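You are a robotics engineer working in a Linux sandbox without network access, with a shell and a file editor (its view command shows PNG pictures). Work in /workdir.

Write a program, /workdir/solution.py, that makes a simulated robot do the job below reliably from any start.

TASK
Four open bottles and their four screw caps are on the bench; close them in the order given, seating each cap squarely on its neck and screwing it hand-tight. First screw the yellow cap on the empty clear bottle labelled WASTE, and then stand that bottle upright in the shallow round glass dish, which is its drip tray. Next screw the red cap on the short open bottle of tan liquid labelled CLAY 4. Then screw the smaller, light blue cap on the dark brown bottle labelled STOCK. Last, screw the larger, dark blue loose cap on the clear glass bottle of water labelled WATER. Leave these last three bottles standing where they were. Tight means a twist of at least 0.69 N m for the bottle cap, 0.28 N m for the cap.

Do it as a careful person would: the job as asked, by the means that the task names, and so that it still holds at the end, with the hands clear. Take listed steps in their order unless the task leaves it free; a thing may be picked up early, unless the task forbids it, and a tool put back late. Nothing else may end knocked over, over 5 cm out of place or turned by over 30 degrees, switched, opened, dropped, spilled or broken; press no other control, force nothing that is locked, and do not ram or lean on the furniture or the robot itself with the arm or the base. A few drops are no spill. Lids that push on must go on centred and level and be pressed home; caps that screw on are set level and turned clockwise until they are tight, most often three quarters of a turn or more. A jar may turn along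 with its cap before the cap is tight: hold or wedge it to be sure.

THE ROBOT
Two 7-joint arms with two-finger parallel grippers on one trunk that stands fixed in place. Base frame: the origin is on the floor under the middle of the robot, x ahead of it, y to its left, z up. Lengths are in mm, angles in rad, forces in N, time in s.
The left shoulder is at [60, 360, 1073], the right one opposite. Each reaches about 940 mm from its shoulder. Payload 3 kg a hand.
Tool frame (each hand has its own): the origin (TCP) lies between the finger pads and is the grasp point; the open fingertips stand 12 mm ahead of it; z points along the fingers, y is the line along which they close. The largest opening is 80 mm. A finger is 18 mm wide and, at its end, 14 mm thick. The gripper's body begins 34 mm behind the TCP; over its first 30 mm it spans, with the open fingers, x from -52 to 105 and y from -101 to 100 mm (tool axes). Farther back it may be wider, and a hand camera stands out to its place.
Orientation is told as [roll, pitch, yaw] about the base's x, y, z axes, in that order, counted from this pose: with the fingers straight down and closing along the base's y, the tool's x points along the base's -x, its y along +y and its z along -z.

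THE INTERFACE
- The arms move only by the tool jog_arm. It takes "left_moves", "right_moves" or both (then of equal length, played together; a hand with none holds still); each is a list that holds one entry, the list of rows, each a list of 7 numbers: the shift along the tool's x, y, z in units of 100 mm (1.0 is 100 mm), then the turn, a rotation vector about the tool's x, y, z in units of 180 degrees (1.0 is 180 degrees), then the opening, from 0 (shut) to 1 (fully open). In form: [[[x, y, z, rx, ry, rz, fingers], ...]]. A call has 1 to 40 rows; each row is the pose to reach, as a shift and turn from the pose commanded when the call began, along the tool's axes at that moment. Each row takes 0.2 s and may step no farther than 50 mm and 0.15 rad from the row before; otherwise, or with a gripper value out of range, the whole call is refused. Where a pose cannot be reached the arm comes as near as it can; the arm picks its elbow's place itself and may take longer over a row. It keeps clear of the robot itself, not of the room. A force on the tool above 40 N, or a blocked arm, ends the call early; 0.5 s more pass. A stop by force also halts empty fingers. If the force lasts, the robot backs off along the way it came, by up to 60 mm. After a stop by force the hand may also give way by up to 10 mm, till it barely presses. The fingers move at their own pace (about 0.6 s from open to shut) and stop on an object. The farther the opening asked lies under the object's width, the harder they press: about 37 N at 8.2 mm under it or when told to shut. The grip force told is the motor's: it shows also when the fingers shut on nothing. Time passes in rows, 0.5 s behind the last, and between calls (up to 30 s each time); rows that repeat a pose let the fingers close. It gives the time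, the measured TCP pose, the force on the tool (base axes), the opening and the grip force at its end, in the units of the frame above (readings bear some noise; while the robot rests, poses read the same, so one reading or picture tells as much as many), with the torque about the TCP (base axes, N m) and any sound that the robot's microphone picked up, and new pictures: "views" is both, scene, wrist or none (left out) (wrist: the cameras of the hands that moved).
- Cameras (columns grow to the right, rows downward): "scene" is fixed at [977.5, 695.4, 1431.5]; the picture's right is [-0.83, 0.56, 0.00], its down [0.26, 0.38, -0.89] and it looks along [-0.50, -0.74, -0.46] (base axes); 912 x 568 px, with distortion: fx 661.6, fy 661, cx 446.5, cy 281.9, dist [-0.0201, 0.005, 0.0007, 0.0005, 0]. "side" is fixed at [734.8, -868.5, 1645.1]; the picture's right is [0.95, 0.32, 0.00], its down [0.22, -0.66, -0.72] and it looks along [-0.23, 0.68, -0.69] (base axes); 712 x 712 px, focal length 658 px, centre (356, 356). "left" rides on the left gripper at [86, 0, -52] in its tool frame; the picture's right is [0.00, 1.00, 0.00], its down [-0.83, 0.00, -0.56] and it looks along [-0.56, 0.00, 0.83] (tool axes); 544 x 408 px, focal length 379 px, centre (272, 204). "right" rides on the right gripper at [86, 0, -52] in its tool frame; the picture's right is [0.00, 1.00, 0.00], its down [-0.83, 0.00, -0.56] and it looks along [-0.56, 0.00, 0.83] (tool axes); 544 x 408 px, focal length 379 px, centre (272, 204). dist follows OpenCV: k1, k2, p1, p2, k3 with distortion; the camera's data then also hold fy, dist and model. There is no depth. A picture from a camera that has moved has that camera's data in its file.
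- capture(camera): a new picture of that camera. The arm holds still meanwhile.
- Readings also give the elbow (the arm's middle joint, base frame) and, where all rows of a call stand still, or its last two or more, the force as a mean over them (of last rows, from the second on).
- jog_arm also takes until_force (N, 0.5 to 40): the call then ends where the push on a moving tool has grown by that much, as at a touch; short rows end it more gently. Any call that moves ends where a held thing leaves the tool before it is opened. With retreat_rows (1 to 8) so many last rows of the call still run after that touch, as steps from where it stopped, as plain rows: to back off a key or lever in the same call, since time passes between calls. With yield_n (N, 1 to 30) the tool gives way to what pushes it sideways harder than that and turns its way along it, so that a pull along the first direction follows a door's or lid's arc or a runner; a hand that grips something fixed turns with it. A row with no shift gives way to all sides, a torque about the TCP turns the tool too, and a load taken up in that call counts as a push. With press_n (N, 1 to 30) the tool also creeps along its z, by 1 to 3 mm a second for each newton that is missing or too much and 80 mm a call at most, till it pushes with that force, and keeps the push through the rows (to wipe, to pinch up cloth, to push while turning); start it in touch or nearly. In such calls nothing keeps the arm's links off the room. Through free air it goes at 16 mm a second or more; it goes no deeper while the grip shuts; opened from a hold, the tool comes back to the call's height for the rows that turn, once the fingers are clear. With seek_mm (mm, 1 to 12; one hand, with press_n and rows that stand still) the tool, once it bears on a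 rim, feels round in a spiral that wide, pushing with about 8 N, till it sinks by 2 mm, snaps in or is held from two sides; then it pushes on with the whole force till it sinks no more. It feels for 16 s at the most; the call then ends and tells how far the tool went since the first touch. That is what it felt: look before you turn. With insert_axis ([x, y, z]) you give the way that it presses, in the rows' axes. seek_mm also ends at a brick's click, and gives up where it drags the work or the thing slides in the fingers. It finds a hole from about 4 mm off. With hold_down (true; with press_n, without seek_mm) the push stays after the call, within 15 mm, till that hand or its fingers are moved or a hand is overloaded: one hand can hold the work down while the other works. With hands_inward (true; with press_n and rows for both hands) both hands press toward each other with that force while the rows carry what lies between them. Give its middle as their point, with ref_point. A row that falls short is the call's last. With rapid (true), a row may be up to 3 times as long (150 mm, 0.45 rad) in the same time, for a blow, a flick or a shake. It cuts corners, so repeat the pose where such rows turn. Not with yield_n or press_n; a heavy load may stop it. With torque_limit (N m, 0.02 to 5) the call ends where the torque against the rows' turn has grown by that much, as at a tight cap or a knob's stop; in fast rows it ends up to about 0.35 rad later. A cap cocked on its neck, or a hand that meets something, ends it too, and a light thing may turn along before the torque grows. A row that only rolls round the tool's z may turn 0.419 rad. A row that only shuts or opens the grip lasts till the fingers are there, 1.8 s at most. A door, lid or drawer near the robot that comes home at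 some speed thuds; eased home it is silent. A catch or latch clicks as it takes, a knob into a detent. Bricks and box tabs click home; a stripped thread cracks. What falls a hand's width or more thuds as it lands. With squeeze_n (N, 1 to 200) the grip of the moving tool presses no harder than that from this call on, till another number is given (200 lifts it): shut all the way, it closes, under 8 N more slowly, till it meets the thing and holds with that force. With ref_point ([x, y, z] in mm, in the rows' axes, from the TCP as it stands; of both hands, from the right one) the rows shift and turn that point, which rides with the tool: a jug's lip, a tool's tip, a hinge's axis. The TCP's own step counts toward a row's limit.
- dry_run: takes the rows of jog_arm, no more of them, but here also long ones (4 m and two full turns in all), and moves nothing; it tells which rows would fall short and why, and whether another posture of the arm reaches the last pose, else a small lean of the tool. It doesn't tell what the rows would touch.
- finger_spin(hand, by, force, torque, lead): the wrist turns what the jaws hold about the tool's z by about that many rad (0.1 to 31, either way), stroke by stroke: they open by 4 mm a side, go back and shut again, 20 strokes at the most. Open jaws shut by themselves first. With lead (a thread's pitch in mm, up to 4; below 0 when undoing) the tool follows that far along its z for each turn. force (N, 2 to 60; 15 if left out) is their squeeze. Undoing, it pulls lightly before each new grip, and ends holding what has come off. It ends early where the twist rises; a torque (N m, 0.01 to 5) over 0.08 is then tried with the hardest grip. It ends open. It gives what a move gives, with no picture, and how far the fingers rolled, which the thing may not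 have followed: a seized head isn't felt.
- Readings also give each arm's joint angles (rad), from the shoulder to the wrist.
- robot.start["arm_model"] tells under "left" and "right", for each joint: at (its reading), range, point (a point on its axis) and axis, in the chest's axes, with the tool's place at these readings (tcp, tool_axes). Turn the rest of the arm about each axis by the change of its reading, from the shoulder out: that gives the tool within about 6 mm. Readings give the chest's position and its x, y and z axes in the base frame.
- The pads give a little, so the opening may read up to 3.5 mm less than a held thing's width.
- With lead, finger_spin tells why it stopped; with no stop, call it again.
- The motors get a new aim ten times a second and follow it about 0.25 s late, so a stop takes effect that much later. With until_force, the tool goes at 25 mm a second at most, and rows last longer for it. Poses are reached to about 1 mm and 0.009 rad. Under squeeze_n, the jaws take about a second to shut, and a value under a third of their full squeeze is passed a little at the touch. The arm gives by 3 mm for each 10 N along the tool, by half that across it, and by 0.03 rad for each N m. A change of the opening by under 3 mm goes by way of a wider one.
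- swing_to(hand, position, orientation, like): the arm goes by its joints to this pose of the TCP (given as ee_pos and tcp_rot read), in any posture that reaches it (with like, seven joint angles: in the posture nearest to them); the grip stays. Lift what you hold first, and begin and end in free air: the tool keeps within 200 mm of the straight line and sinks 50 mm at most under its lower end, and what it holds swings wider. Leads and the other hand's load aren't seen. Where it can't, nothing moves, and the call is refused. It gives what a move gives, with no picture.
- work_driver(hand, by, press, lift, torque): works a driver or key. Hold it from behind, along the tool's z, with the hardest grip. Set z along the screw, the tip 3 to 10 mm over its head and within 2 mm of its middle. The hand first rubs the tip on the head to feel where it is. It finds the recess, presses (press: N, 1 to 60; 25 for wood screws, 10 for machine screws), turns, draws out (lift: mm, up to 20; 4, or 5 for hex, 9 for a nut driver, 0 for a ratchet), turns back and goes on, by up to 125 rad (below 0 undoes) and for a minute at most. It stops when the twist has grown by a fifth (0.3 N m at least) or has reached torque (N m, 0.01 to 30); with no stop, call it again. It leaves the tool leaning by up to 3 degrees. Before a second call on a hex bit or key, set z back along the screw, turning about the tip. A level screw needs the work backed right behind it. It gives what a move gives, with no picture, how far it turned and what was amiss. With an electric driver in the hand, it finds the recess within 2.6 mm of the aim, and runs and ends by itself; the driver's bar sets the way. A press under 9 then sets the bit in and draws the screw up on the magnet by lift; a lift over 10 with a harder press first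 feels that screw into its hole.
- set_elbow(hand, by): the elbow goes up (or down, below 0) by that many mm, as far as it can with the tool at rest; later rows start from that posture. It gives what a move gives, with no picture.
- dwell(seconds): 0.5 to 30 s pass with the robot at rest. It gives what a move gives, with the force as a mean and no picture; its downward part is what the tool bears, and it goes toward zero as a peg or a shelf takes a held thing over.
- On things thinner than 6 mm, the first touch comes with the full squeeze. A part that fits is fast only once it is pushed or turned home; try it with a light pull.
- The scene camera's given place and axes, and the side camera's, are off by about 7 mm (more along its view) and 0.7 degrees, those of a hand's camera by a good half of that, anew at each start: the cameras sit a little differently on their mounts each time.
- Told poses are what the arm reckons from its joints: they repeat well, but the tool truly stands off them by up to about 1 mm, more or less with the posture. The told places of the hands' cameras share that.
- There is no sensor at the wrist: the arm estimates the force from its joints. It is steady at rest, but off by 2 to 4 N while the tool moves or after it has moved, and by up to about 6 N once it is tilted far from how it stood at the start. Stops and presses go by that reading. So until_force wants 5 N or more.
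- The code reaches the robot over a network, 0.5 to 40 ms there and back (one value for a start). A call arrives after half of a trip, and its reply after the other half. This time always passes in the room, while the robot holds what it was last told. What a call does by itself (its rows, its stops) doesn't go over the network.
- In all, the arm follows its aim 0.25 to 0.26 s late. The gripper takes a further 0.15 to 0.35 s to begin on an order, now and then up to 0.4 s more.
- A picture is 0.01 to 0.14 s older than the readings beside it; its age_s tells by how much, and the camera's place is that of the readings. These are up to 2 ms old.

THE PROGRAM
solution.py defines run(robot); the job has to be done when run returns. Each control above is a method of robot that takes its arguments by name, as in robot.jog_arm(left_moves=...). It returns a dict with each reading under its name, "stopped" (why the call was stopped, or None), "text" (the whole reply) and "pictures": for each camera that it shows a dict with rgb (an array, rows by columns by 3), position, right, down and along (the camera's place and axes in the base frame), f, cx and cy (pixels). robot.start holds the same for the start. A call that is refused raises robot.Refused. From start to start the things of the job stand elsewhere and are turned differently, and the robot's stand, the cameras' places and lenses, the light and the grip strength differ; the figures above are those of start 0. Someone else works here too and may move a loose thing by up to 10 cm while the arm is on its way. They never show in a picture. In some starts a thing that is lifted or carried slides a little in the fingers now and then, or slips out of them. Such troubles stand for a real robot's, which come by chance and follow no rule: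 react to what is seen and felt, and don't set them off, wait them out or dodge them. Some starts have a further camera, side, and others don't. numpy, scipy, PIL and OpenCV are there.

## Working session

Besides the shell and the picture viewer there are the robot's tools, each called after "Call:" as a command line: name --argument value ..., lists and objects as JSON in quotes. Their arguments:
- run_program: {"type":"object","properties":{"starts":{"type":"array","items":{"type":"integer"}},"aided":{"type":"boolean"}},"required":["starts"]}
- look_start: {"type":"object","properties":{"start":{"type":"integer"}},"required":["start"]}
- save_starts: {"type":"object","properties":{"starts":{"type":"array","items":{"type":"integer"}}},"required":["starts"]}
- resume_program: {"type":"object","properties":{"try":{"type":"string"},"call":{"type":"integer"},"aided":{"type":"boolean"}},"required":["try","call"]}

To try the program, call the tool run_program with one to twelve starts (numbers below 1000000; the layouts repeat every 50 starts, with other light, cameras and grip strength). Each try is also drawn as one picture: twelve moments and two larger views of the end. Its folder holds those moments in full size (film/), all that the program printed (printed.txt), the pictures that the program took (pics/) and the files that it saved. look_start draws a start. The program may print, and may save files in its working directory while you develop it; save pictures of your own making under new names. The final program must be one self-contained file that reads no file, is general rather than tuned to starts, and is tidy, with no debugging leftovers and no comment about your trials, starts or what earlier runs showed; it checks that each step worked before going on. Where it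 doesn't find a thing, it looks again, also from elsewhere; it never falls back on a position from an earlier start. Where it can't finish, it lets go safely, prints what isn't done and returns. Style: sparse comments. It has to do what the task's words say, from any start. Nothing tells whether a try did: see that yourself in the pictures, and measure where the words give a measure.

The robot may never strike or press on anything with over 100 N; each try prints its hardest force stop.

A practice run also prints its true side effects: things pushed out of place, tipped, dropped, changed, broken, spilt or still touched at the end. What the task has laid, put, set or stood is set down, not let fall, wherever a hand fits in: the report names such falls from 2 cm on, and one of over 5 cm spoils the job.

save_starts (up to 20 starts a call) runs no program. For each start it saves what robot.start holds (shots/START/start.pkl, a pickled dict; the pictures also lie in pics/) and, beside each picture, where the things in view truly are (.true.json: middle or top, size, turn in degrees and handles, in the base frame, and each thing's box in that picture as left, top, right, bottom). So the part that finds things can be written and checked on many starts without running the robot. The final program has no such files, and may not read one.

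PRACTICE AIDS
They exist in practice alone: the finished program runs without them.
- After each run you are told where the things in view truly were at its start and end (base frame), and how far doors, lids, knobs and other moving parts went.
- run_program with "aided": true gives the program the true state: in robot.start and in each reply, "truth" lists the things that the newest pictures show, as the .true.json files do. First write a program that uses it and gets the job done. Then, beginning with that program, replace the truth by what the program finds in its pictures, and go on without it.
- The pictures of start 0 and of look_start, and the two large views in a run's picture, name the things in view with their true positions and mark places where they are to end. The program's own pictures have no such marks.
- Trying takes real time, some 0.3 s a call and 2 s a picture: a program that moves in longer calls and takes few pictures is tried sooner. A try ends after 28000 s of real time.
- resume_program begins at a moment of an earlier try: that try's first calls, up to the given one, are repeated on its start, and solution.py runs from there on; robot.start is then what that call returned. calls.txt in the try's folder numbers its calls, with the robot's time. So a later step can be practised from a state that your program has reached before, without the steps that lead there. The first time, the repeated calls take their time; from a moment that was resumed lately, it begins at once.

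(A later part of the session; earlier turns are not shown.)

```bash
cd /workdir && ls && wc -l src/* && cat build.sh && cat src/p6_job.py
```

```text
__pycache__
build.sh
dev
lg.sh
mont.py
pics
runs
shots
solution.py
src
start0
summ.py
v
   62 src/p0_head.py
  478 src/p1_vision.py
   84 src/p2_kin.py
  321 src/p3_plan.py
  243 src/p4_arm.py
  202 src/p5_scene.py
  448 src/p6_job.py
 1838 total
#!/bin/bash
cd /workdir; cat src/p[0-9]_*.py > solution.py; for f in "$@"; do cat dev/$f.py >> solution.py; done; python3 -m py_compile solution.py && wc -l solution.py


# Cap, bottle, and the twist that counts as tight in N m.
PAIRS = [('yellow cap', 'WASTE bottle', 0.69), ('red cap', 'CLAY 4 bottle', 0.69),
         ('light blue cap', 'STOCK bottle', 0.28), ('dark blue cap', 'WATER bottle', 0.69)]
TWIST_MARGIN = 0.4
CREEP = 0.12
CHECK_LIFT = 14.0
DISH_FLOOR = 4.0
DISH_LIFT = 37.0


def grip_width(thing):
    return 2 * thing.cylinders()[-1][0] - 2


def likeliest_offset(misses):
    """Where the neck most likely is, given the offsets at which the cap has met its rim."""
    offsets = np.mgrid[-4:4.1:0.25, -4:4.1:0.25].reshape(2, -1).T
    odds = 1 / (1 + dot(offsets, offsets) / 3) ** 3
    for miss in misses:
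        odds *= 1 - np.exp(-dot(offsets - miss, offsets - miss) ** 2)
    return offsets[odds.argmax()]


def surely_above(twists, least):
    """The more of the last readings agree, the less margin their mean needs."""
    return any(np.mean(twists[-n:]) > least + TWIST_MARGIN / math.sqrt(n) for n in range(1, len(twists) + 1))


class Job:
    def __init__(self, robot):
        readings = dict(robot.start)
        self.robot = robot
        self.arms = [Arm(robot, name, readings) for name in ('left', 'right')]
        self.scene = Scene(self.arms)
        self.planner = Planner(self.arms, self.scene.bench)
        self.homes = {}
        self.holding = self.taken_from = None

    def plan(self, *left_out):
        return self.planner.without(self.scene.things, *left_out)

    def hover(self, arm, thing, yaw, tilt):
        """Brings the hand over a thing and measures its place from there."""
        self.scene.make_way(arm)
        height = max(thing.top + 55, 185)
        if arm.load:
            arm.go(self.plan(arm.load).ferry(arm, thing.xy, yaw, height), step=30)
        else:
            back = (height - thing.top + 20) * math.tan(0.28 - tilt) - 100
            arm.travel(thing.xy - max(back, 0) * heading(yaw), height, yaw, tilt)
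        view = arm.look()
        if self.scene.confirm(thing, view) is False:
            raise Trouble(f'the {thing.name} is no longer where it was')
        return view

    def grasp(self, arm, thing, yaw, tilt):
        self.hover(arm, thing, yaw, tilt)
        self.grip(arm, thing, above(thing.xy, thing.top - BITE))

    def grip(self, arm, thing, tcp, axis=UP):
        arm.opening = AJAR
        arm.climb(tcp[2] - BENCH, tcp, until_force=9)
        arm.shut(grip_width(thing))
        closing = arm.tool[:2, 1]
        thing.xy = thing.xy + closing * (closing @ (arm.tcp[:2] - thing.xy))
        arm.attach(thing, axis)
        self.taken_from = thing.xy

    def set_down(self, arm):
        arm.land(0.0)
        arm.load.foot = 0.0
        self.let_go(arm)

    def let_go(self, arm):
        arm.open(AJAR)
        if arm.tcp[2] < BENCH + 180:
            arm.climb(185, step=25)

    def lay_aside(self, arm, suits=lambda cap: True, near=None):
        """Puts the cap in the hand on a roomy spot from which it can be taken anew."""
        cap, tilt = arm.load, np.clip(arm.level_tilt(), *STEEPEST)
        for xy in self.plan(cap).spots(cap, self.taken_from if near is None else near, 3):
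            laid = Thing(cap.name, xy)
            yaw = self.plan(cap).grip_yaw(arm, laid, tilt)
            if yaw is not None and suits(laid):
                self.scene.make_way(arm)
                arm.travel(xy, 185, yaw, tilt)
                arm.climb(cap.kind.height + 35, xy, until_force=9)
                return self.set_down(arm)
        raise Trouble(f'there is no room to lay the {cap.name} down')

    def retrieve(self, cap, bottle):
        """Sees to it that a cap that has slipped out is upright again, on the bench or on its neck."""
        for _ in range(5):
            middle, axis = self.scene.seek_fallen(cap)
            upper = axis if axis[2] > -0.3 else -axis
            foot = middle - cap.kind.height / 2 * upper
            cap.xy, cap.foot = foot[:2], foot[2] - BENCH
            on_neck = distance(cap.xy, bottle.xy) < 4 and cap.foot < bottle.kind.thread + 5
            if axis[2] > 0.985 and (cap.foot < 7 or on_neck):
                cap.astray = False
                return
            tcp = middle + axis * axis[2] * (cap.kind.height / 2 - BITE)
            grip = self.plan(cap).fallen_grip(tcp, upper)
            if not grip:
                self.make_room(cap)
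                continue
            arm, yaw, tilt = grip
            self.scene.make_way(arm)
            arm.travel(tcp, 205, yaw, tilt)
            self.grip(arm, cap, tcp, upper)
            arm.climb(185, step=25)
            if axis @ arm.tool[:, 2] > 0.8:
                arm = self.turn_over(arm)
            self.lay_aside(arm)
        raise Trouble(f'the {cap.name} does not come to lie upright')

    def turn_over(self, giver):
        """Passes a cap that is held by its open end to the other hand, which takes it by its top."""
        cap, taker = giver.load, next(arm for arm in self.arms if arm is not giver)
        tool = from_side(-giver.side * math.pi / 2) @ Rot.from_euler('y', giver.level_tilt()).as_matrix()
        facing = from_side(giver.side * math.pi / 2) @ Rot.from_euler('z', taker.side * math.pi / 2).as_matrix()
        ahead = facing[:, 2]
        self.scene.park(giver)
        giver.swing((above((560, 0), LOOKOUT), tool))
        tcp = above(cap.xy, cap.foot) + BITE * ahead
        taker.open()
        taker.swing((tcp - 80 * ahead, facing))
        try:
            taker.go([(tcp, facing)], step=15, until_force=9)
            taker.shut(grip_width(cap))
            giver.open()
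            foot = tcp + (cap.kind.height - BITE) * ahead
            cap.xy, cap.foot = foot[:2], foot[2] - BENCH
            taker.attach(cap, -ahead)
        finally:
            if not taker.load:
                taker.open()
            giver.go(giver.shifted(110 * ahead), step=25)
        self.scene.park(giver)
        self.scene.park(taker)
        return taker

    def hand_on(self, cap, bottle):
        """Moves a cap to where the arm that reaches its bottle can take it."""
        for tilt in TILTS:
            for arm in self.arms:
                yaw = self.plan(cap).grip_yaw(arm, cap, tilt)
                if yaw is not None:
                    self.grasp(arm, cap, yaw, tilt)
                    return self.lay_aside(arm, lambda laid: self.planner.capping(laid, bottle, self.scene.things),
                                          bottle.xy)
        self.make_room(cap)

    def make_room(self, cap):
        """Moves a bottle aside that keeps the hands from a cap."""
        bottles = [t for t in self.scene.things if t.kind.neck and distance(t.xy, cap.xy) < 145]
        for bottle in sorted(bottles, key=lambda bottle: distance(bottle.xy, cap.xy)):
            planner = self.plan(bottle)
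            for xy in [xy for xy in planner.spots(bottle, bottle.xy, 3) if distance(xy, cap.xy) > 165][:30]:
                route = planner.route(bottle, xy, self.arms)
                if route and route.lift < 100:
                    return self.carry(bottle, route)
        raise Trouble(f'no hand fits round the {cap.name}')

    def put_on(self, cap, bottle):
        """Sets a cap on its bottle and starts it on the thread."""
        if bottle.cap:
            return
        self.scene.review(bottle.xy, cap.xy)
        self.empty_hands()
        if cap.astray:
            self.retrieve(cap, bottle)
        if cap.foot > 50:
            return self.start_in_place(cap, bottle)
        plan = self.planner.capping(cap, bottle, self.scene.things)
        if not plan:
            self.hand_on(cap, bottle)
            raise Trouble(f'no arm reaches both the {cap.name} and the {bottle.name}')
        yaw, stroke = plan
        self.grasp(stroke.arm, cap, yaw, stroke.tilt)
        self.seat(stroke, cap, bottle)
        self.start_thread(stroke, cap, bottle)

    def start_in_place(self, cap, bottle):
        stroke = self.plan(cap, bottle).best_stroke(self.arms, bottle.xy, bottle.kind.height)
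        if not stroke:
            raise Trouble(f'no hand fits round the {cap.name}')
        self.hover(stroke.arm, cap, stroke.first, stroke.tilt)
        self.start_thread(stroke, cap, bottle)

    def seat(self, stroke, cap, bottle):
        """Lowers the cap over the neck; where it meets the rim, tries a little to the side."""
        arm, rim, thread = stroke.arm, bottle.top, bottle.kind.thread
        for tries in (9, 14, 20):
            if not self.scene.gauge_cap(arm, self.hover(arm, bottle, stroke.first, stroke.tilt)):
                raise Trouble(f'the {cap.name} has slid in the fingers')
            arm.go(arm.shifted(np.r_[bottle.xy - cap.xy, rim + 14 - cap.foot]), until_force=9)
            arm.follow(arm.shifted(np.r_[bottle.xy - cap.xy, -9.0]), step=3.0, until_force=6)
            misses = []
            while len(misses) < tries:
                arm.follow(arm.shifted(np.r_[bottle.xy + likeliest_offset(misses) - cap.xy, 0.0]))
                if not arm.touch_down(cap.foot - thread + 10):
                    raise Trouble(f'the {bottle.name} is no longer under its cap')
                if cap.foot < rim - 7:
                    if cap.foot > thread + 2:
                        arm.touch_down(cap.foot - thread + 4, 9)
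                    return
                misses.append(cap.xy - bottle.xy)
                arm.follow(arm.shifted(4.0 * UP))
        raise Trouble(f'the {cap.name} does not go over the neck')

    def start_thread(self, stroke, cap, bottle):
        """Lets the cap settle squarely on the thread and gives it its first turn, pressing the bottle to the bench."""
        arm, span = stroke.arm, stroke.first - stroke.last
        count = math.ceil((FIRST_TURN - 0.35) / span)
        angle = min(span, FIRST_TURN / count)
        bottle.xy, cap.astray = cap.xy, True
        for k in range(count):
            arm.open(AJAR)
            if k:
                arm.screw(bottle.xy, -angle, pitch=0.0)
            self.grip(arm, cap, above(bottle.xy, cap.top - BITE))
            arm.follow(arm.shifted(-14 * SPRING * UP), step=1.5)
            if arm.screw(bottle.xy, angle):
                raise Trouble(f'the hand met something while turning the {cap.name}')
            arm.follow(arm.shifted((arm.tcp - arm.aim[0]) * UP))
        self.try_thread(arm, cap, bottle)

    def try_thread(self, arm, cap, bottle):
        """Lifts the cap a little. If the thread has caught, the bottle comes along and its creep can be undone."""
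        arm.follow(arm.shifted(CHECK_LIFT * UP), step=5)
        twin, score = self.scene.best_level(bottle, (0.0, CHECK_LIFT), arm.look())
        caught = twin.foot > 0 and score > 0.35
        if caught:
            arm.screw(bottle.xy, -CREEP * FIRST_TURN, pitch=0.0)
        arm.touch_down(CHECK_LIFT + 8)
        self.let_go(arm)
        if not caught:
            raise Trouble(f'the {cap.name} has not caught the thread')
        bottle.xy, bottle.cap, bottle.cap_level = twin.xy, cap, bottle.kind.thread - PITCH * FIRST_TURN / (2 * math.pi)
        self.scene.things.remove(cap)

    def carry(self, bottle, route, dish=None):
        """Takes a bottle by its head along a route, low over the bench."""
        arm = route.arm
        self.grasp(arm, bottle, arm.bearing(bottle.xy) + route.offset, route.tilt)
        self.homes.setdefault(bottle, (bottle.xy, arm))
        height = arm.tcp[2] - BENCH - bottle.foot + route.lift
        way = [arm.within_reach(arm.bearing(xy), arm.range_to(xy), height, route.offset, route.tilt)
               for xy in route.path]
        arm.climb(height, step=8)
        arm.go(way, step=15)
        if route.lift > DISH_LIFT:
            arm.climb(height - route.lift + DISH_LIFT, route.path[-1], until_force=9)
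        view = arm.look()
        self.scene.gauge_bottle(arm, view)
        if not dish:
            arm.follow(arm.shifted(np.r_[route.path[-1] - bottle.xy, 0.0]), step=5)
            return self.set_down(arm)
        if self.scene.confirm(dish, view, 0.15) is not False:
            arm.follow(arm.shifted(np.r_[dish.xy - bottle.xy, 0.0]), step=5)
            if arm.land(DISH_FLOOR):
                bottle.foot = DISH_FLOOR
                return self.let_go(arm)
        arm.go(way[::-1], step=15)
        arm.climb(height - route.lift + DISH_LIFT, route.path[0], until_force=9)
        raise Trouble('the dish is no longer where it was')

    def tighten(self, bottle, least):
        """One hand holds the bottle while the other turns its cap home."""
        self.scene.review(bottle.xy, span=400)
        hold, stroke = self.plan(bottle).tightening(bottle, bottle.xy) or self.move_into_the_clear(bottle)
        self.planner.tried.append((bottle.xy, hold.azimuth))
        self.take_hold(bottle, hold)
        self.turn_home(bottle, hold.arm, stroke, least)
        self.scene.park(stroke.arm)
        self.release_hold()
        self.planner.tried.clear()

    def move_into_the_clear(self, bottle):
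        planner = self.plan(bottle)
        for xy in planner.spots(bottle, bottle.xy)[:400]:
            plan = planner.tightening(bottle, xy)
            route = plan and planner.route(bottle, xy, self.arms)
            if route:
                self.carry(bottle, route)
                return plan
        raise Trouble(f'the hands find no room round the {bottle.name}')

    def take_hold(self, bottle, hold):
        arm, way = hold.arm, hold_way(bottle.xy, hold)
        self.scene.make_way(arm)
        self.scene.park(arm)
        arm.open()
        self.holding = arm, way
        arm.swing(way[0], hold.posture[0])
        arm.go(way[1:2])
        if not self.scene.confirm(bottle.at(bottle.xy), arm.look(), 0.15):
            raise Trouble(f'the {bottle.name} is no longer where it was')
        arm.go(way[2:5], until_force=10)
        arm.go(way[5:], step=8, until_force=10)
        arm.shut(2 * bottle.kind.body[1][0])
        closing = arm.tool[:2, 1]
        bottle.xy = bottle.xy + closing * (closing @ (arm.tcp[:2] - bottle.xy))

    def release_hold(self):
        arm, way = self.holding
        arm.open()
        reached = int(np.argmin([np.linalg.norm(p - arm.tcp) for p, _ in way[:5]]))
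        if reached == 4:
            arm.go(way[4:5], step=10)
        arm.go(way[reached::-1], step=25)
        self.scene.park(arm)
        self.holding = None

    def turn_home(self, bottle, holder, stroke, least):
        """Long strokes till the twist rises, then small steps till both hands feel that it is tight."""
        def felt():
            return (arm.twist(axis) - holder.twist(axis)) / 2

        arm, axis = stroke.arm, bottle.xy
        arm.travel(axis, bottle.top + 55, stroke.first, stroke.tilt)
        arm.opening = AJAR
        arm.climb(bottle.top - BITE, axis, until_force=9)
        first, span = arm.station()[3], stroke.first - stroke.last
        idle, twists, total, wary = [], [], 0.0, 0
        while total < 3 * math.pi:
            idle.append(felt())
            arm.shut(grip_width(bottle))
            arm.follow([arm.aim], rest=3)
            idle.append(felt())
            turned = 0.0
            while turned < span - 0.03 and not surely_above(twists, least):
                if wary:
                    if arm.screw(axis, 0.045, rest=2):
                        raise Trouble(f'the hand met something while turning the {bottle.cap.name}')
                    wary -= 1
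                elif arm.screw(axis, span - turned, 0.06, torque_limit=0.35):
                    wary = 3
                turned = first - arm.station()[3]
                twists.append(felt() - np.mean(idle))
                wary = 3 if twists[-1] > 0.2 else wary
            total += turned
            arm.open(AJAR)
            if surely_above(twists, least):
                bottle.cap_level = bottle.kind.thread - PITCH
                return self.let_go(arm)
            arm.screw(axis, -turned, pitch=0.0)
        raise Trouble(f'the {bottle.cap.name} does not get tight')

    def put_back(self, bottle):
        """Brings a bottle that was moved aside home, if possible with the same arm, which undoes its turn too."""
        self.scene.review(bottle.xy, span=20)
        home, arm = self.homes.get(bottle, (bottle.xy, None))
        if distance(home, bottle.xy) > 12:
            self.scene.review(bottle.xy, home, span=250)
            planner = self.plan(bottle)
            routes = [planner.route(bottle, home, arms) for arms in ([arm], self.arms)]
            if not any(routes):
                raise Trouble(f'the way back is blocked for the {bottle.name}')
            route = min(filter(None, routes), key=lambda route: route.lift > 100)
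            self.carry(bottle, route)
            if not self.scene.confirm(bottle, route.arm.look()) or distance(home, bottle.xy) > 12:
                raise Trouble(f'the {bottle.name} does not stand where it was')
        self.homes.pop(bottle, None)

    def stand_in_dish(self, bottle, dish):
        self.scene.review(bottle.xy, span=20)
        if distance(bottle.xy, dish.xy) > 9:
            dish.occupied = False
            self.scene.review(dish.xy, bottle.xy, (dish.xy + bottle.xy) / 2, span=250)
            route = self.plan(bottle, dish).route(bottle, dish.xy, self.arms, DISH_LIFT)
            if not route:
                raise Trouble(f'no arm can carry the {bottle.name} to the dish')
            self.carry(bottle, route, dish)
            dish.occupied = self.scene.shows_inside(bottle, dish, route.arm.look())
        views = (self.scene.overlook(dish.xy, variant, CRUISE) for variant in range(4))
        dish.occupied = dish.occupied or any(self.scene.shows_inside(bottle, dish, view) for view in views)
        if not dish.occupied:
            self.scene.review(dish.xy, span=20)
            raise Trouble(f'the {bottle.name} is not seen to stand in the dish')

    def recover(self):
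        """Frees the hands; a cap that is being carried stays in its hand."""
        for arm in self.arms:
            if self.holding and self.holding[0] is arm:
                continue
            if arm.load and arm.load.kind.neck:
                self.set_down(arm)
            elif not arm.load:
                self.let_go(arm)
            self.scene.park(arm)
        if self.holding:
            self.release_hold()

    def attempt(self, step, *arguments, tries=6):
        """Runs a step till it works; gives what went wrong last, or None."""
        fault = None
        for _ in range(tries):
            try:
                if fault:
                    self.recover()
                step(*arguments)
                return None
            except (Trouble, self.robot.Refused) as error:
                fault = error
        return fault

    def empty_hands(self):
        for arm in self.arms:
            if arm.load:
                self.lay_aside(arm)

    def withdraw(self):
        self.recover()
        self.empty_hands()
        self.recover()

    def placing(self, bottle):
        if bottle.name == 'WASTE bottle':
            return f'stand the {bottle.name} in the dish', self.stand_in_dish, bottle, self.scene.named['dish']
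        return f'leave the {bottle.name} where it was', self.put_back, bottle

    def steps(self):
        named = self.scene.named
        yield 'find the things', self.scene.survey
        for cap, bottle, least in PAIRS:
            yield f'put the {cap} on the {bottle}', self.put_on, named[cap], named[bottle]
            yield f'tighten the {cap}', self.tighten, named[bottle], least
            yield self.placing(named[bottle])
        for _, bottle, _ in PAIRS[:-1]:
            yield f'check the place of the {bottle}', *self.placing(named[bottle])[1:]


def run(robot):
    job = Job(robot)
    steps = list(job.steps())
    while steps:
        fault = job.attempt(*steps[0][1:])
        if fault:
            print(f'Stopped: {fault}.')
            break
        steps.pop(0)
    job.attempt(job.withdraw, tries=2)
    print('Not done: ' + '; '.join(step[0] for step in steps) if steps else 'All four bottles are closed.')
```

```bash
cd /workdir && cat src/p5_scene.py && cat dev/dbg.py dev/e9.py && cat lg.sh
```

```text
SURE = 0.5
TINT_SLACK = 0.03


class Scene:
    """Finds the things of the job with the hands' cameras and keeps their places up to date."""

    def __init__(self, arms):
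        self.arms = arms
        self.named = {name: Thing(name) for name in KINDS}
        self.things = []
        self.bench = Bench()

    def centre(self):
        return np.mean([thing.xy for thing in self.things] or [(680.0, 0.0)], 0)

    def rest_pose(self, arm):
        x, y = self.centre()
        bearing = math.atan2(y, x) + arm.side * 0.55
        return arm.polar(bearing, 430), LOOKOUT, bearing, 0.0

    def parked(self, arm):
        return np.linalg.norm(arm.tcp - above(*self.rest_pose(arm)[:2])) < 60

    def park(self, arm):
        if arm.tool[2, 2] > -0.6:
            return arm.escape(*self.rest_pose(arm))
        try:
            if not self.parked(arm):
                arm.travel(*self.rest_pose(arm))
                arm.unwind()
        except Trouble:
            arm.escape(*self.rest_pose(arm))

    def make_way(self, arm):
        for other in self.arms:
            if other is not arm:
                self.park(other)

    def overlook(self, xy, variant=0, height=None):
        """A picture of the bench round xy; each variant is taken from elsewhere."""
        arms = sorted(self.arms, key=lambda arm: max(arm.range_to(xy), 780) + self.parked(arm))
        arm = arms[variant // 4 % 2] if arms[1].range_to(xy) < 850 else arms[0]
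        offset, tilt = ((0.0, 0.12), (1.5, 0.12), (-1.5, 0.12), (3.0, 0.5))[variant % 4]
        offset, height = -arm.side * offset, height or LOOKOUT - (50 if variant else 0)
        eye, sight = np.array([CAMERA_PLACE, CAMERA_AXES[2]]) @ from_above(arm.bearing(xy) + offset, tilt).T
        place = xy - (eye - sight * (height + eye[2] - 35) / sight[2])[:2]
        bearing, reach = arm.bearing(place), np.clip(arm.range_to(place), 300 + 340 * tilt, 640 + 340 * tilt)
        self.make_way(arm)
        try:
            arm.travel(arm.polar(bearing, reach), height, bearing + offset, tilt)
        except Trouble:
            self.park(arm)
        return arm.look()

    def reachable(self, xy):
        return min(arm.range_to(xy) for arm in self.arms) < 880

    def on_bench(self, xy):
        return self.reachable(xy) and self.bench.top[self.bench.grid.index(xy)]

    def discover(self, names, views, least):
        for name in names:
            thing = self.named[name]
            if thing not in self.things:
                xy, score = find(thing, views, self.things, self.reachable)
                if score > least:
                    thing.xy = xy
                    self.things.append(thing)

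    def survey(self):
        """Looks over the bench, outward from what has been found, till all things are known."""
        mounts = [arm.mount for arm in self.arms]
        places = [np.array([x, y], float) for x in range(80, 881, 200) for y in range(-875, 876, 175)]
        places = [xy for xy in places if 400 < min(arm.range_to(xy) for arm in self.arms) < 850]
        batch, views = [np.array([680.0, y]) for y in (420, 240, 60, -60, -240, -440)], []
        for lap in range(7):
            fresh = [self.overlook(xy, lap // 4) for xy in batch]
            views += fresh
            self.things = []
            self.discover([name for name in KINDS if 'cap' in name], views, 0.2)
            calibrate(self.things, views, mounts)
            self.things = []
            self.discover(KINDS, views, 0.45)
            for view in fresh[::-1]:
                self.discover(KINDS, [view], 0.6)
            refine(self.things, views, self.things, (3, 2), mounts)
            if len(self.things) == len(KINDS):
                return self.study(views)
            places.sort(key=lambda xy: distance(xy, self.centre()) + 300 * min(
                sum(v.lookup(v.blocked, v.project(above(xy, 0)), 1) == 0 for v in views), 2))
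            batch, places = sorted(places[:4], key=lambda xy: xy[1]), places[4:]
        raise Trouble('not found: ' + ', '.join(name for name in KINDS if self.named[name] not in self.things))

    def study(self, views):
        """Close looks from behind and from the side calibrate the cameras and map the bench."""
        close = []
        for arm in self.arms[::-1]:
            ranked = sorted(self.things, key=lambda t: 2 * arm.range_to(t.xy) - sum(a.range_to(t.xy) for a in self.arms))
            self.make_way(arm)
            for k, thing in enumerate(ranked[:5]):
                offset, height = ((1.5, 195), (3.1, 280), (3.1, 195), (2.6, 280), (3.4, 240))[k]
                arm.travel(thing.xy, height, arm.bearing(thing.xy) - arm.side * offset, 0.0)
                close.append(arm.look())
        calibrate(self.things, views + close, [arm.mount for arm in self.arms])
        self.bench.learn(views + close, self.things)

    def confirm(self, thing, view, cover=0.3, span=6):
        """Tells whether a thing is about where it is thought to be, and corrects that place; None if out of view."""
        twin = thing.at(thing.xy)
        snap(twin, [view], self.things, span)
        refine([twin], [view], self.things, (4, 3, 2))
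        covered, score = belief(twin, [view], self.things, TINT_SLACK)
        if covered < cover:
            return None
        if score >= SURE:
            thing.xy = twin.xy
        return bool(score >= SURE)

    def shows_inside(self, bottle, dish, view):
        return bool(self.confirm(bottle, view) and self.confirm(dish, view, 0.15) and distance(bottle.xy, dish.xy) <= 9)

    def gauge_cap(self, arm, view):
        """Measures how the load's cap sits in the fingers; tells whether it is still level and firmly held."""
        load = arm.load
        cap = load.cap or load
        middle = above(load.xy, load.top - cap.kind.height / 2)
        fits = [fit_cap(cap, middle - slide * UP, UP, [view], [0 * view.blocked]) for slide in range(0, 16, 3)]
        match, middle, axis = max(fits, key=lambda fit: fit[0])
        if match <= 0.2:
            return False
        level = axis[2] > math.cos(0.06 if load.cap else 0.1)
        foot = middle - cap.kind.height / 2 * axis - load.cap_level * (UP if level else axis)
        load.xy, load.foot = foot[:2], foot[2] - BENCH
        arm.attach(load, UP if level else axis)
        return level and arm.tcp[2] - BENCH < load.top + 3

    def best_level(self, bottle, levels, view):
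        """The bottle as it fits the view best with its foot at one of the levels, and how well it does."""
        scores = {}
        for level in levels:
            twin = bottle.at(bottle.xy)
            twin.foot = level
            refine([twin], [view], self.things, (6, 4, 3, 2))
            scores[twin] = belief(twin, [view], self.things, TINT_SLACK)[1]
        return max(scores.items(), key=lambda item: item[1])

    def gauge_bottle(self, arm, view):
        """Measures how a bottle hangs in the fingers: by its outline if it is upright, else by its cap."""
        bottle = arm.load
        twin, score = self.best_level(bottle, bottle.foot - np.arange(0, 23, 2), view)
        if score > 0.58:
            bottle.xy, bottle.foot = twin.xy, twin.foot
            arm.attach(bottle)
        elif bottle.cap:
            self.gauge_cap(arm, view)

    def review(self, *places, span=330.0):
        """Checks the things round these places, and finds those again that have moved."""
        due = [t for t in self.things if min(distance(t.xy, xy) for xy in places) < span
               and not (t.astray or t.occupied or any(t is arm.load for arm in self.arms))]
        due.sort(key=lambda thing: -distance(thing.xy, places[0]))
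        looks = dict.fromkeys(due, 0)
        while due:
            sought = due[0]
            if looks[sought] > 8:
                raise Trouble(f'the {sought.name} is nowhere to be seen')
            group = np.array([t.xy for t in due if distance(t.xy, sought.xy) < (1 if looks[sought] else 330)])
            aside = 200 * heading(looks[sought] * math.pi / 2) * (looks[sought] > 4)
            view = self.overlook((group.min(0) + group.max(0)) / 2 + aside, max(looks[sought] - 1, 0))
            looks[sought] += 1
            due = [thing for thing in due if not self.confirm(thing, view, 0.5)]
            due = [thing for thing in due if not self.trace(thing, view, 150 if looks[thing] < 3 else 600)]
            if not due:
                self.bench.learn([view], self.things)

    def trace(self, thing, view, span):
        xy, score = find(thing, [view], self.things, lambda xy: distance(xy, thing.xy) < span and self.on_bench(xy))
        if score > 0.6:
            thing.xy = xy
        return score > 0.6

    def seek_fallen(self, cap):
        """Finds a cap that has slipped out, however it lies; gives its middle and the way that its top points."""
        others = [thing for thing in self.things if thing is not cap]
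        necks = [(t.xy, level) for t in others if t.kind.neck and not t.cap and distance(t.xy, cap.xy) < 90
                 for level in (t.kind.thread, t.top)]
        views = [self.overlook(cap.xy)]
        for look in (1, 3, 2, *range(4, 12)):
            views.append(self.overlook(cap.xy + 250 * heading(look * 0.75 * math.pi) * (look > 3), look))
            places = [(xy, 0.0) for some in (views[-4:], views[-1:]) for xy in candidates(cap, some, 4)
                      if self.on_bench(xy)]
            match, middle, _ = find_fallen(cap, places + necks, views[-4:], others)
            if match > 0.13:
                close = [self.overlook(middle[:2], variant, CRUISE) for variant in (2, 0, 1, 3)]
                match, middle, axis = find_fallen(cap, [(middle[:2], 0.0)] + necks, close, others)
                if match > 0.25:
                    self.bench.learn(views + close, others + [cap.at(middle[:2])])
                    return middle, axis
        raise Trouble(f'the {cap.name} is nowhere to be seen')


# ---- development tracing
import time as _time, pickle as _pickle, traceback as _tb
np.set_printoptions(precision=2, suppress=True, linewidth=220)
_log = open('log.txt', 'w'); _S = {'n': 0, 'views': [], 'truth': {}}
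def L(*a):
    print(f"{_S['n']:3d} t={_S.get('t', 0):6.1f}", *a, file=_log, flush=True)
def _f(x):
    if isinstance(x, Thing): return f'{x.name}@{x.xy}^{x.foot:.1f}'
    if isinstance(x, Arm): return x.name
    if isinstance(x, Stroke): return f'Stroke({x.arm.name} tilt {math.degrees(x.tilt):.0f} {math.degrees(x.first):.0f}..{math.degrees(x.last):.0f})'
    if isinstance(x, Hold): return f'Hold({x.arm.name} az {math.degrees(x.azimuth):.0f} h {x.height} so {x.standoff} q {x.posture[-1]})'
    if isinstance(x, Route): return f'Route({x.arm.name} tilt {math.degrees(x.tilt):.0f} off {math.degrees(x.offset):.0f} lift {x.lift} {x.path[0]}->{x.path[-1]} n{len(x.path)})'
    if isinstance(x, View): return f'view{x.n}'
    if isinstance(x, float): return f'{x:.2f}'
    if isinstance(x, (tuple, list)): return '(' + ', '.join(map(_f, x[:8])) + ')'
    if callable(x): return 'fn'
    return str(x)
def _trace(cls, name, enter=True):
    fn = cls[name] if isinstance(cls, dict) else getattr(cls, name)
    def w(*a, **k):
        b = a if isinstance(cls, dict) else a[1:]
        s = ' '.join(map(_f, b[:1] if name in ('belief', 'find', 'capping', 'find_fallen') else b))
        if enter: L('>>', name, s)
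        try: r = fn(*a, **k)
        except Exception as e:
            if not getattr(e, 'logged', 0):
                e.logged = 1; L('!! TROUBLE', name, repr(e)); print('!!', _S['n'], name, e)
            raise
        if not enter and r is not None: L('  =', name, s, '->', _f(r), _f(b[0]) if name in ('confirm', 'trace') else '')
        return r
    if isinstance(cls, dict): cls[name] = w
    else: setattr(cls, name, w)
for n in [n for n in vars(Job) if not n.startswith('_') and n not in ('plan', 'steps', 'attempt')]: _trace(Job, n)
for n in ('survey', 'study', 'review', 'overlook'): _trace(Scene, n)
for n in ('confirm', 'trace', 'seek_fallen', 'gauge_cap', 'best_level'): _trace(Scene, n, False)
for n in ('capping', 'tightening', 'route', 'fallen_grip'): _trace(Planner, n, False)
for n in ('find', 'find_fallen'): _trace(globals(), n, False)
_sa = surely_above
def surely_above(twists, least):
    r = _sa(twists, least)
    if r and _S.get('tw') is not twists: _S['tw'] = twists; L('TIGHT', np.array(twists[-4:]))
    return r
_look = Arm.look
def _look2(self):
    v = _look(self); v.n = _S['n']
    job = _S['job']
    _S['views'].append(dict(n=v.n, arm=self.name, pic={k: x for k, x in self.readings['pictures'][self.name].items() if k != 'rgb'}, tcp=self.tcp, tool=self.tool, width=self.width, mount=self.mount.copy(), load=self.load and self.load.name,
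        things=[(t.name, t.xy, t.foot, t.cap and t.cap.name, t.cap_level) for t in job.scene.things], truth=self.readings.get('truth')))
    cv2.imwrite(f'view{v.n:03d}.png', np.asarray(self.readings['pictures'][self.name]['rgb'])[..., ::-1])
    return v
Arm.look = _look2
_init = Job.__init__
def _init2(self, robot): _init(self, robot); _S['job'] = self
Job.__init__ = _init2
class _Spy:
    def __init__(s, robot): s.r = robot; s.start = robot.start; s.Refused = robot.Refused
    def __getattr__(s, name):
        def call(**k):
            t0 = _time.time(); r = getattr(s.r, name)(**k); _S['n'] += 1; _S['t'] = r.get('time_s', 0)
            h = k.get('hand') or ('left' if 'left_moves' in k else 'right'); o = 'left' if h == 'right' else 'right'
            rows = k.get(h + '_moves', [[]])[0]
            g = lambda key, h=h: np.array(r[f'{h}_{key}'])
            opts = {a: b for a, b in k.items() if 'moves' not in a and a not in ('position', 'orientation', 'like', 'hand')}
            extra = f" | other F={g('ft_force', o)} M={g('moment', o)} q={g('joint angles')}" if _S['job'].holding else ''
            snd = [l for l in r['text'].split('\n') if not l.startswith(('left_', 'right_', 'chest', 'time_s')) and 'joints allow' not in l and 'png' not in l and l.strip()]
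            L(f"     {name[:3]} {h[0]} {len(rows)} {opts or ''} p={g('ee_pos')} r={np.degrees(g('tcp_rot')).round(1)} F={g('ft_force')} M={g('moment')} w={g('gripper_width')} g={g('grip_force')} q3={g('joint angles')[2]:.1f}{extra} {[x[:110] for x in snd] or ''} ({_time.time() - t0:.1f}s)")
            for t in r.get('truth') or []:
                if t['name'] in ('cap', 'petri dish', 'waste bottle', 'water bottle', 'lab bottle', 'sample bottle', 'bottle cap') and 'views' in k:
                    key = (t['name'], tuple(t['centre']), t.get('yaw'), t.get('tilt'))
                    if key not in _S['truth']: _S['truth'][key] = 1; L('        TRUE', *key, t.get('foot_top_z'))
            return r
        return call
_run = run
def run(robot):
    t0 = _time.time()
    try: _run(_Spy(robot))
    except Exception: L(_tb.format_exc()); print(_tb.format_exc()[-600:])
    job = _S['job']; L('mounts', [a.mount for a in job.arms]); print('real %.0f s, cpu %.0f s, calls %d, views %d' % (_time.time() - t0, _time.process_time(), _S['n'], len(_S['views'])))
    _pickle.dump(dict(views=_S['views'], top=job.scene.bench.top, height=job.scene.bench.height), open('views.pkl', 'wb'))


import random
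_g0 = Scene.gauge_cap
def _g1(self, arm, view):
    ok = _g0(self, arm, view)
    if ok and not arm.load.cap and random.random() < 0.35:
        th = {'yellow cap': random.uniform(4, 7), 'red cap': random.uniform(6, 10), 'light blue cap': random.uniform(5, 10), 'dark blue cap': random.uniform(5, 9)}[arm.load.name]
        ax = random.choice([-1, 1]) * arm.tool[:, 1]
        L('COCK', arm.load.name, th); print('COCK', _S['n'], arm.load.name, round(th, 1))
        arm.go([(arm.aim[0], Rot.from_rotvec(ax * math.radians(th)).as_matrix() @ arm.aim[1])])
    return ok
Scene.gauge_cap = _g1
#!/bin/bash
# lg.sh run from to  : compact log
awk -v a=$2 -v b=$3 '$1>=a && $1<=b' runs/$1/log.txt | grep -v "${4:-belief\|= find\|0.50 -> \|= trace.*False}" | sed -E 's/ t= *[0-9.]+ +/ /; s/\[ +/[/g; s/ +\]/]/g; s/  +/ /g; s/ \([0-9.]+s\)//; s/stopped in row ([0-9]+) \([a-z]+ hand\): the force on the tool changed[^]]*/TOUCH \1/; s/\{.until_force.: ([0-9.]+)\}/uf\1/; s/\{.views.: .wrist.\}/view/; s/jog //' | cut -c1-${W:-200}
```

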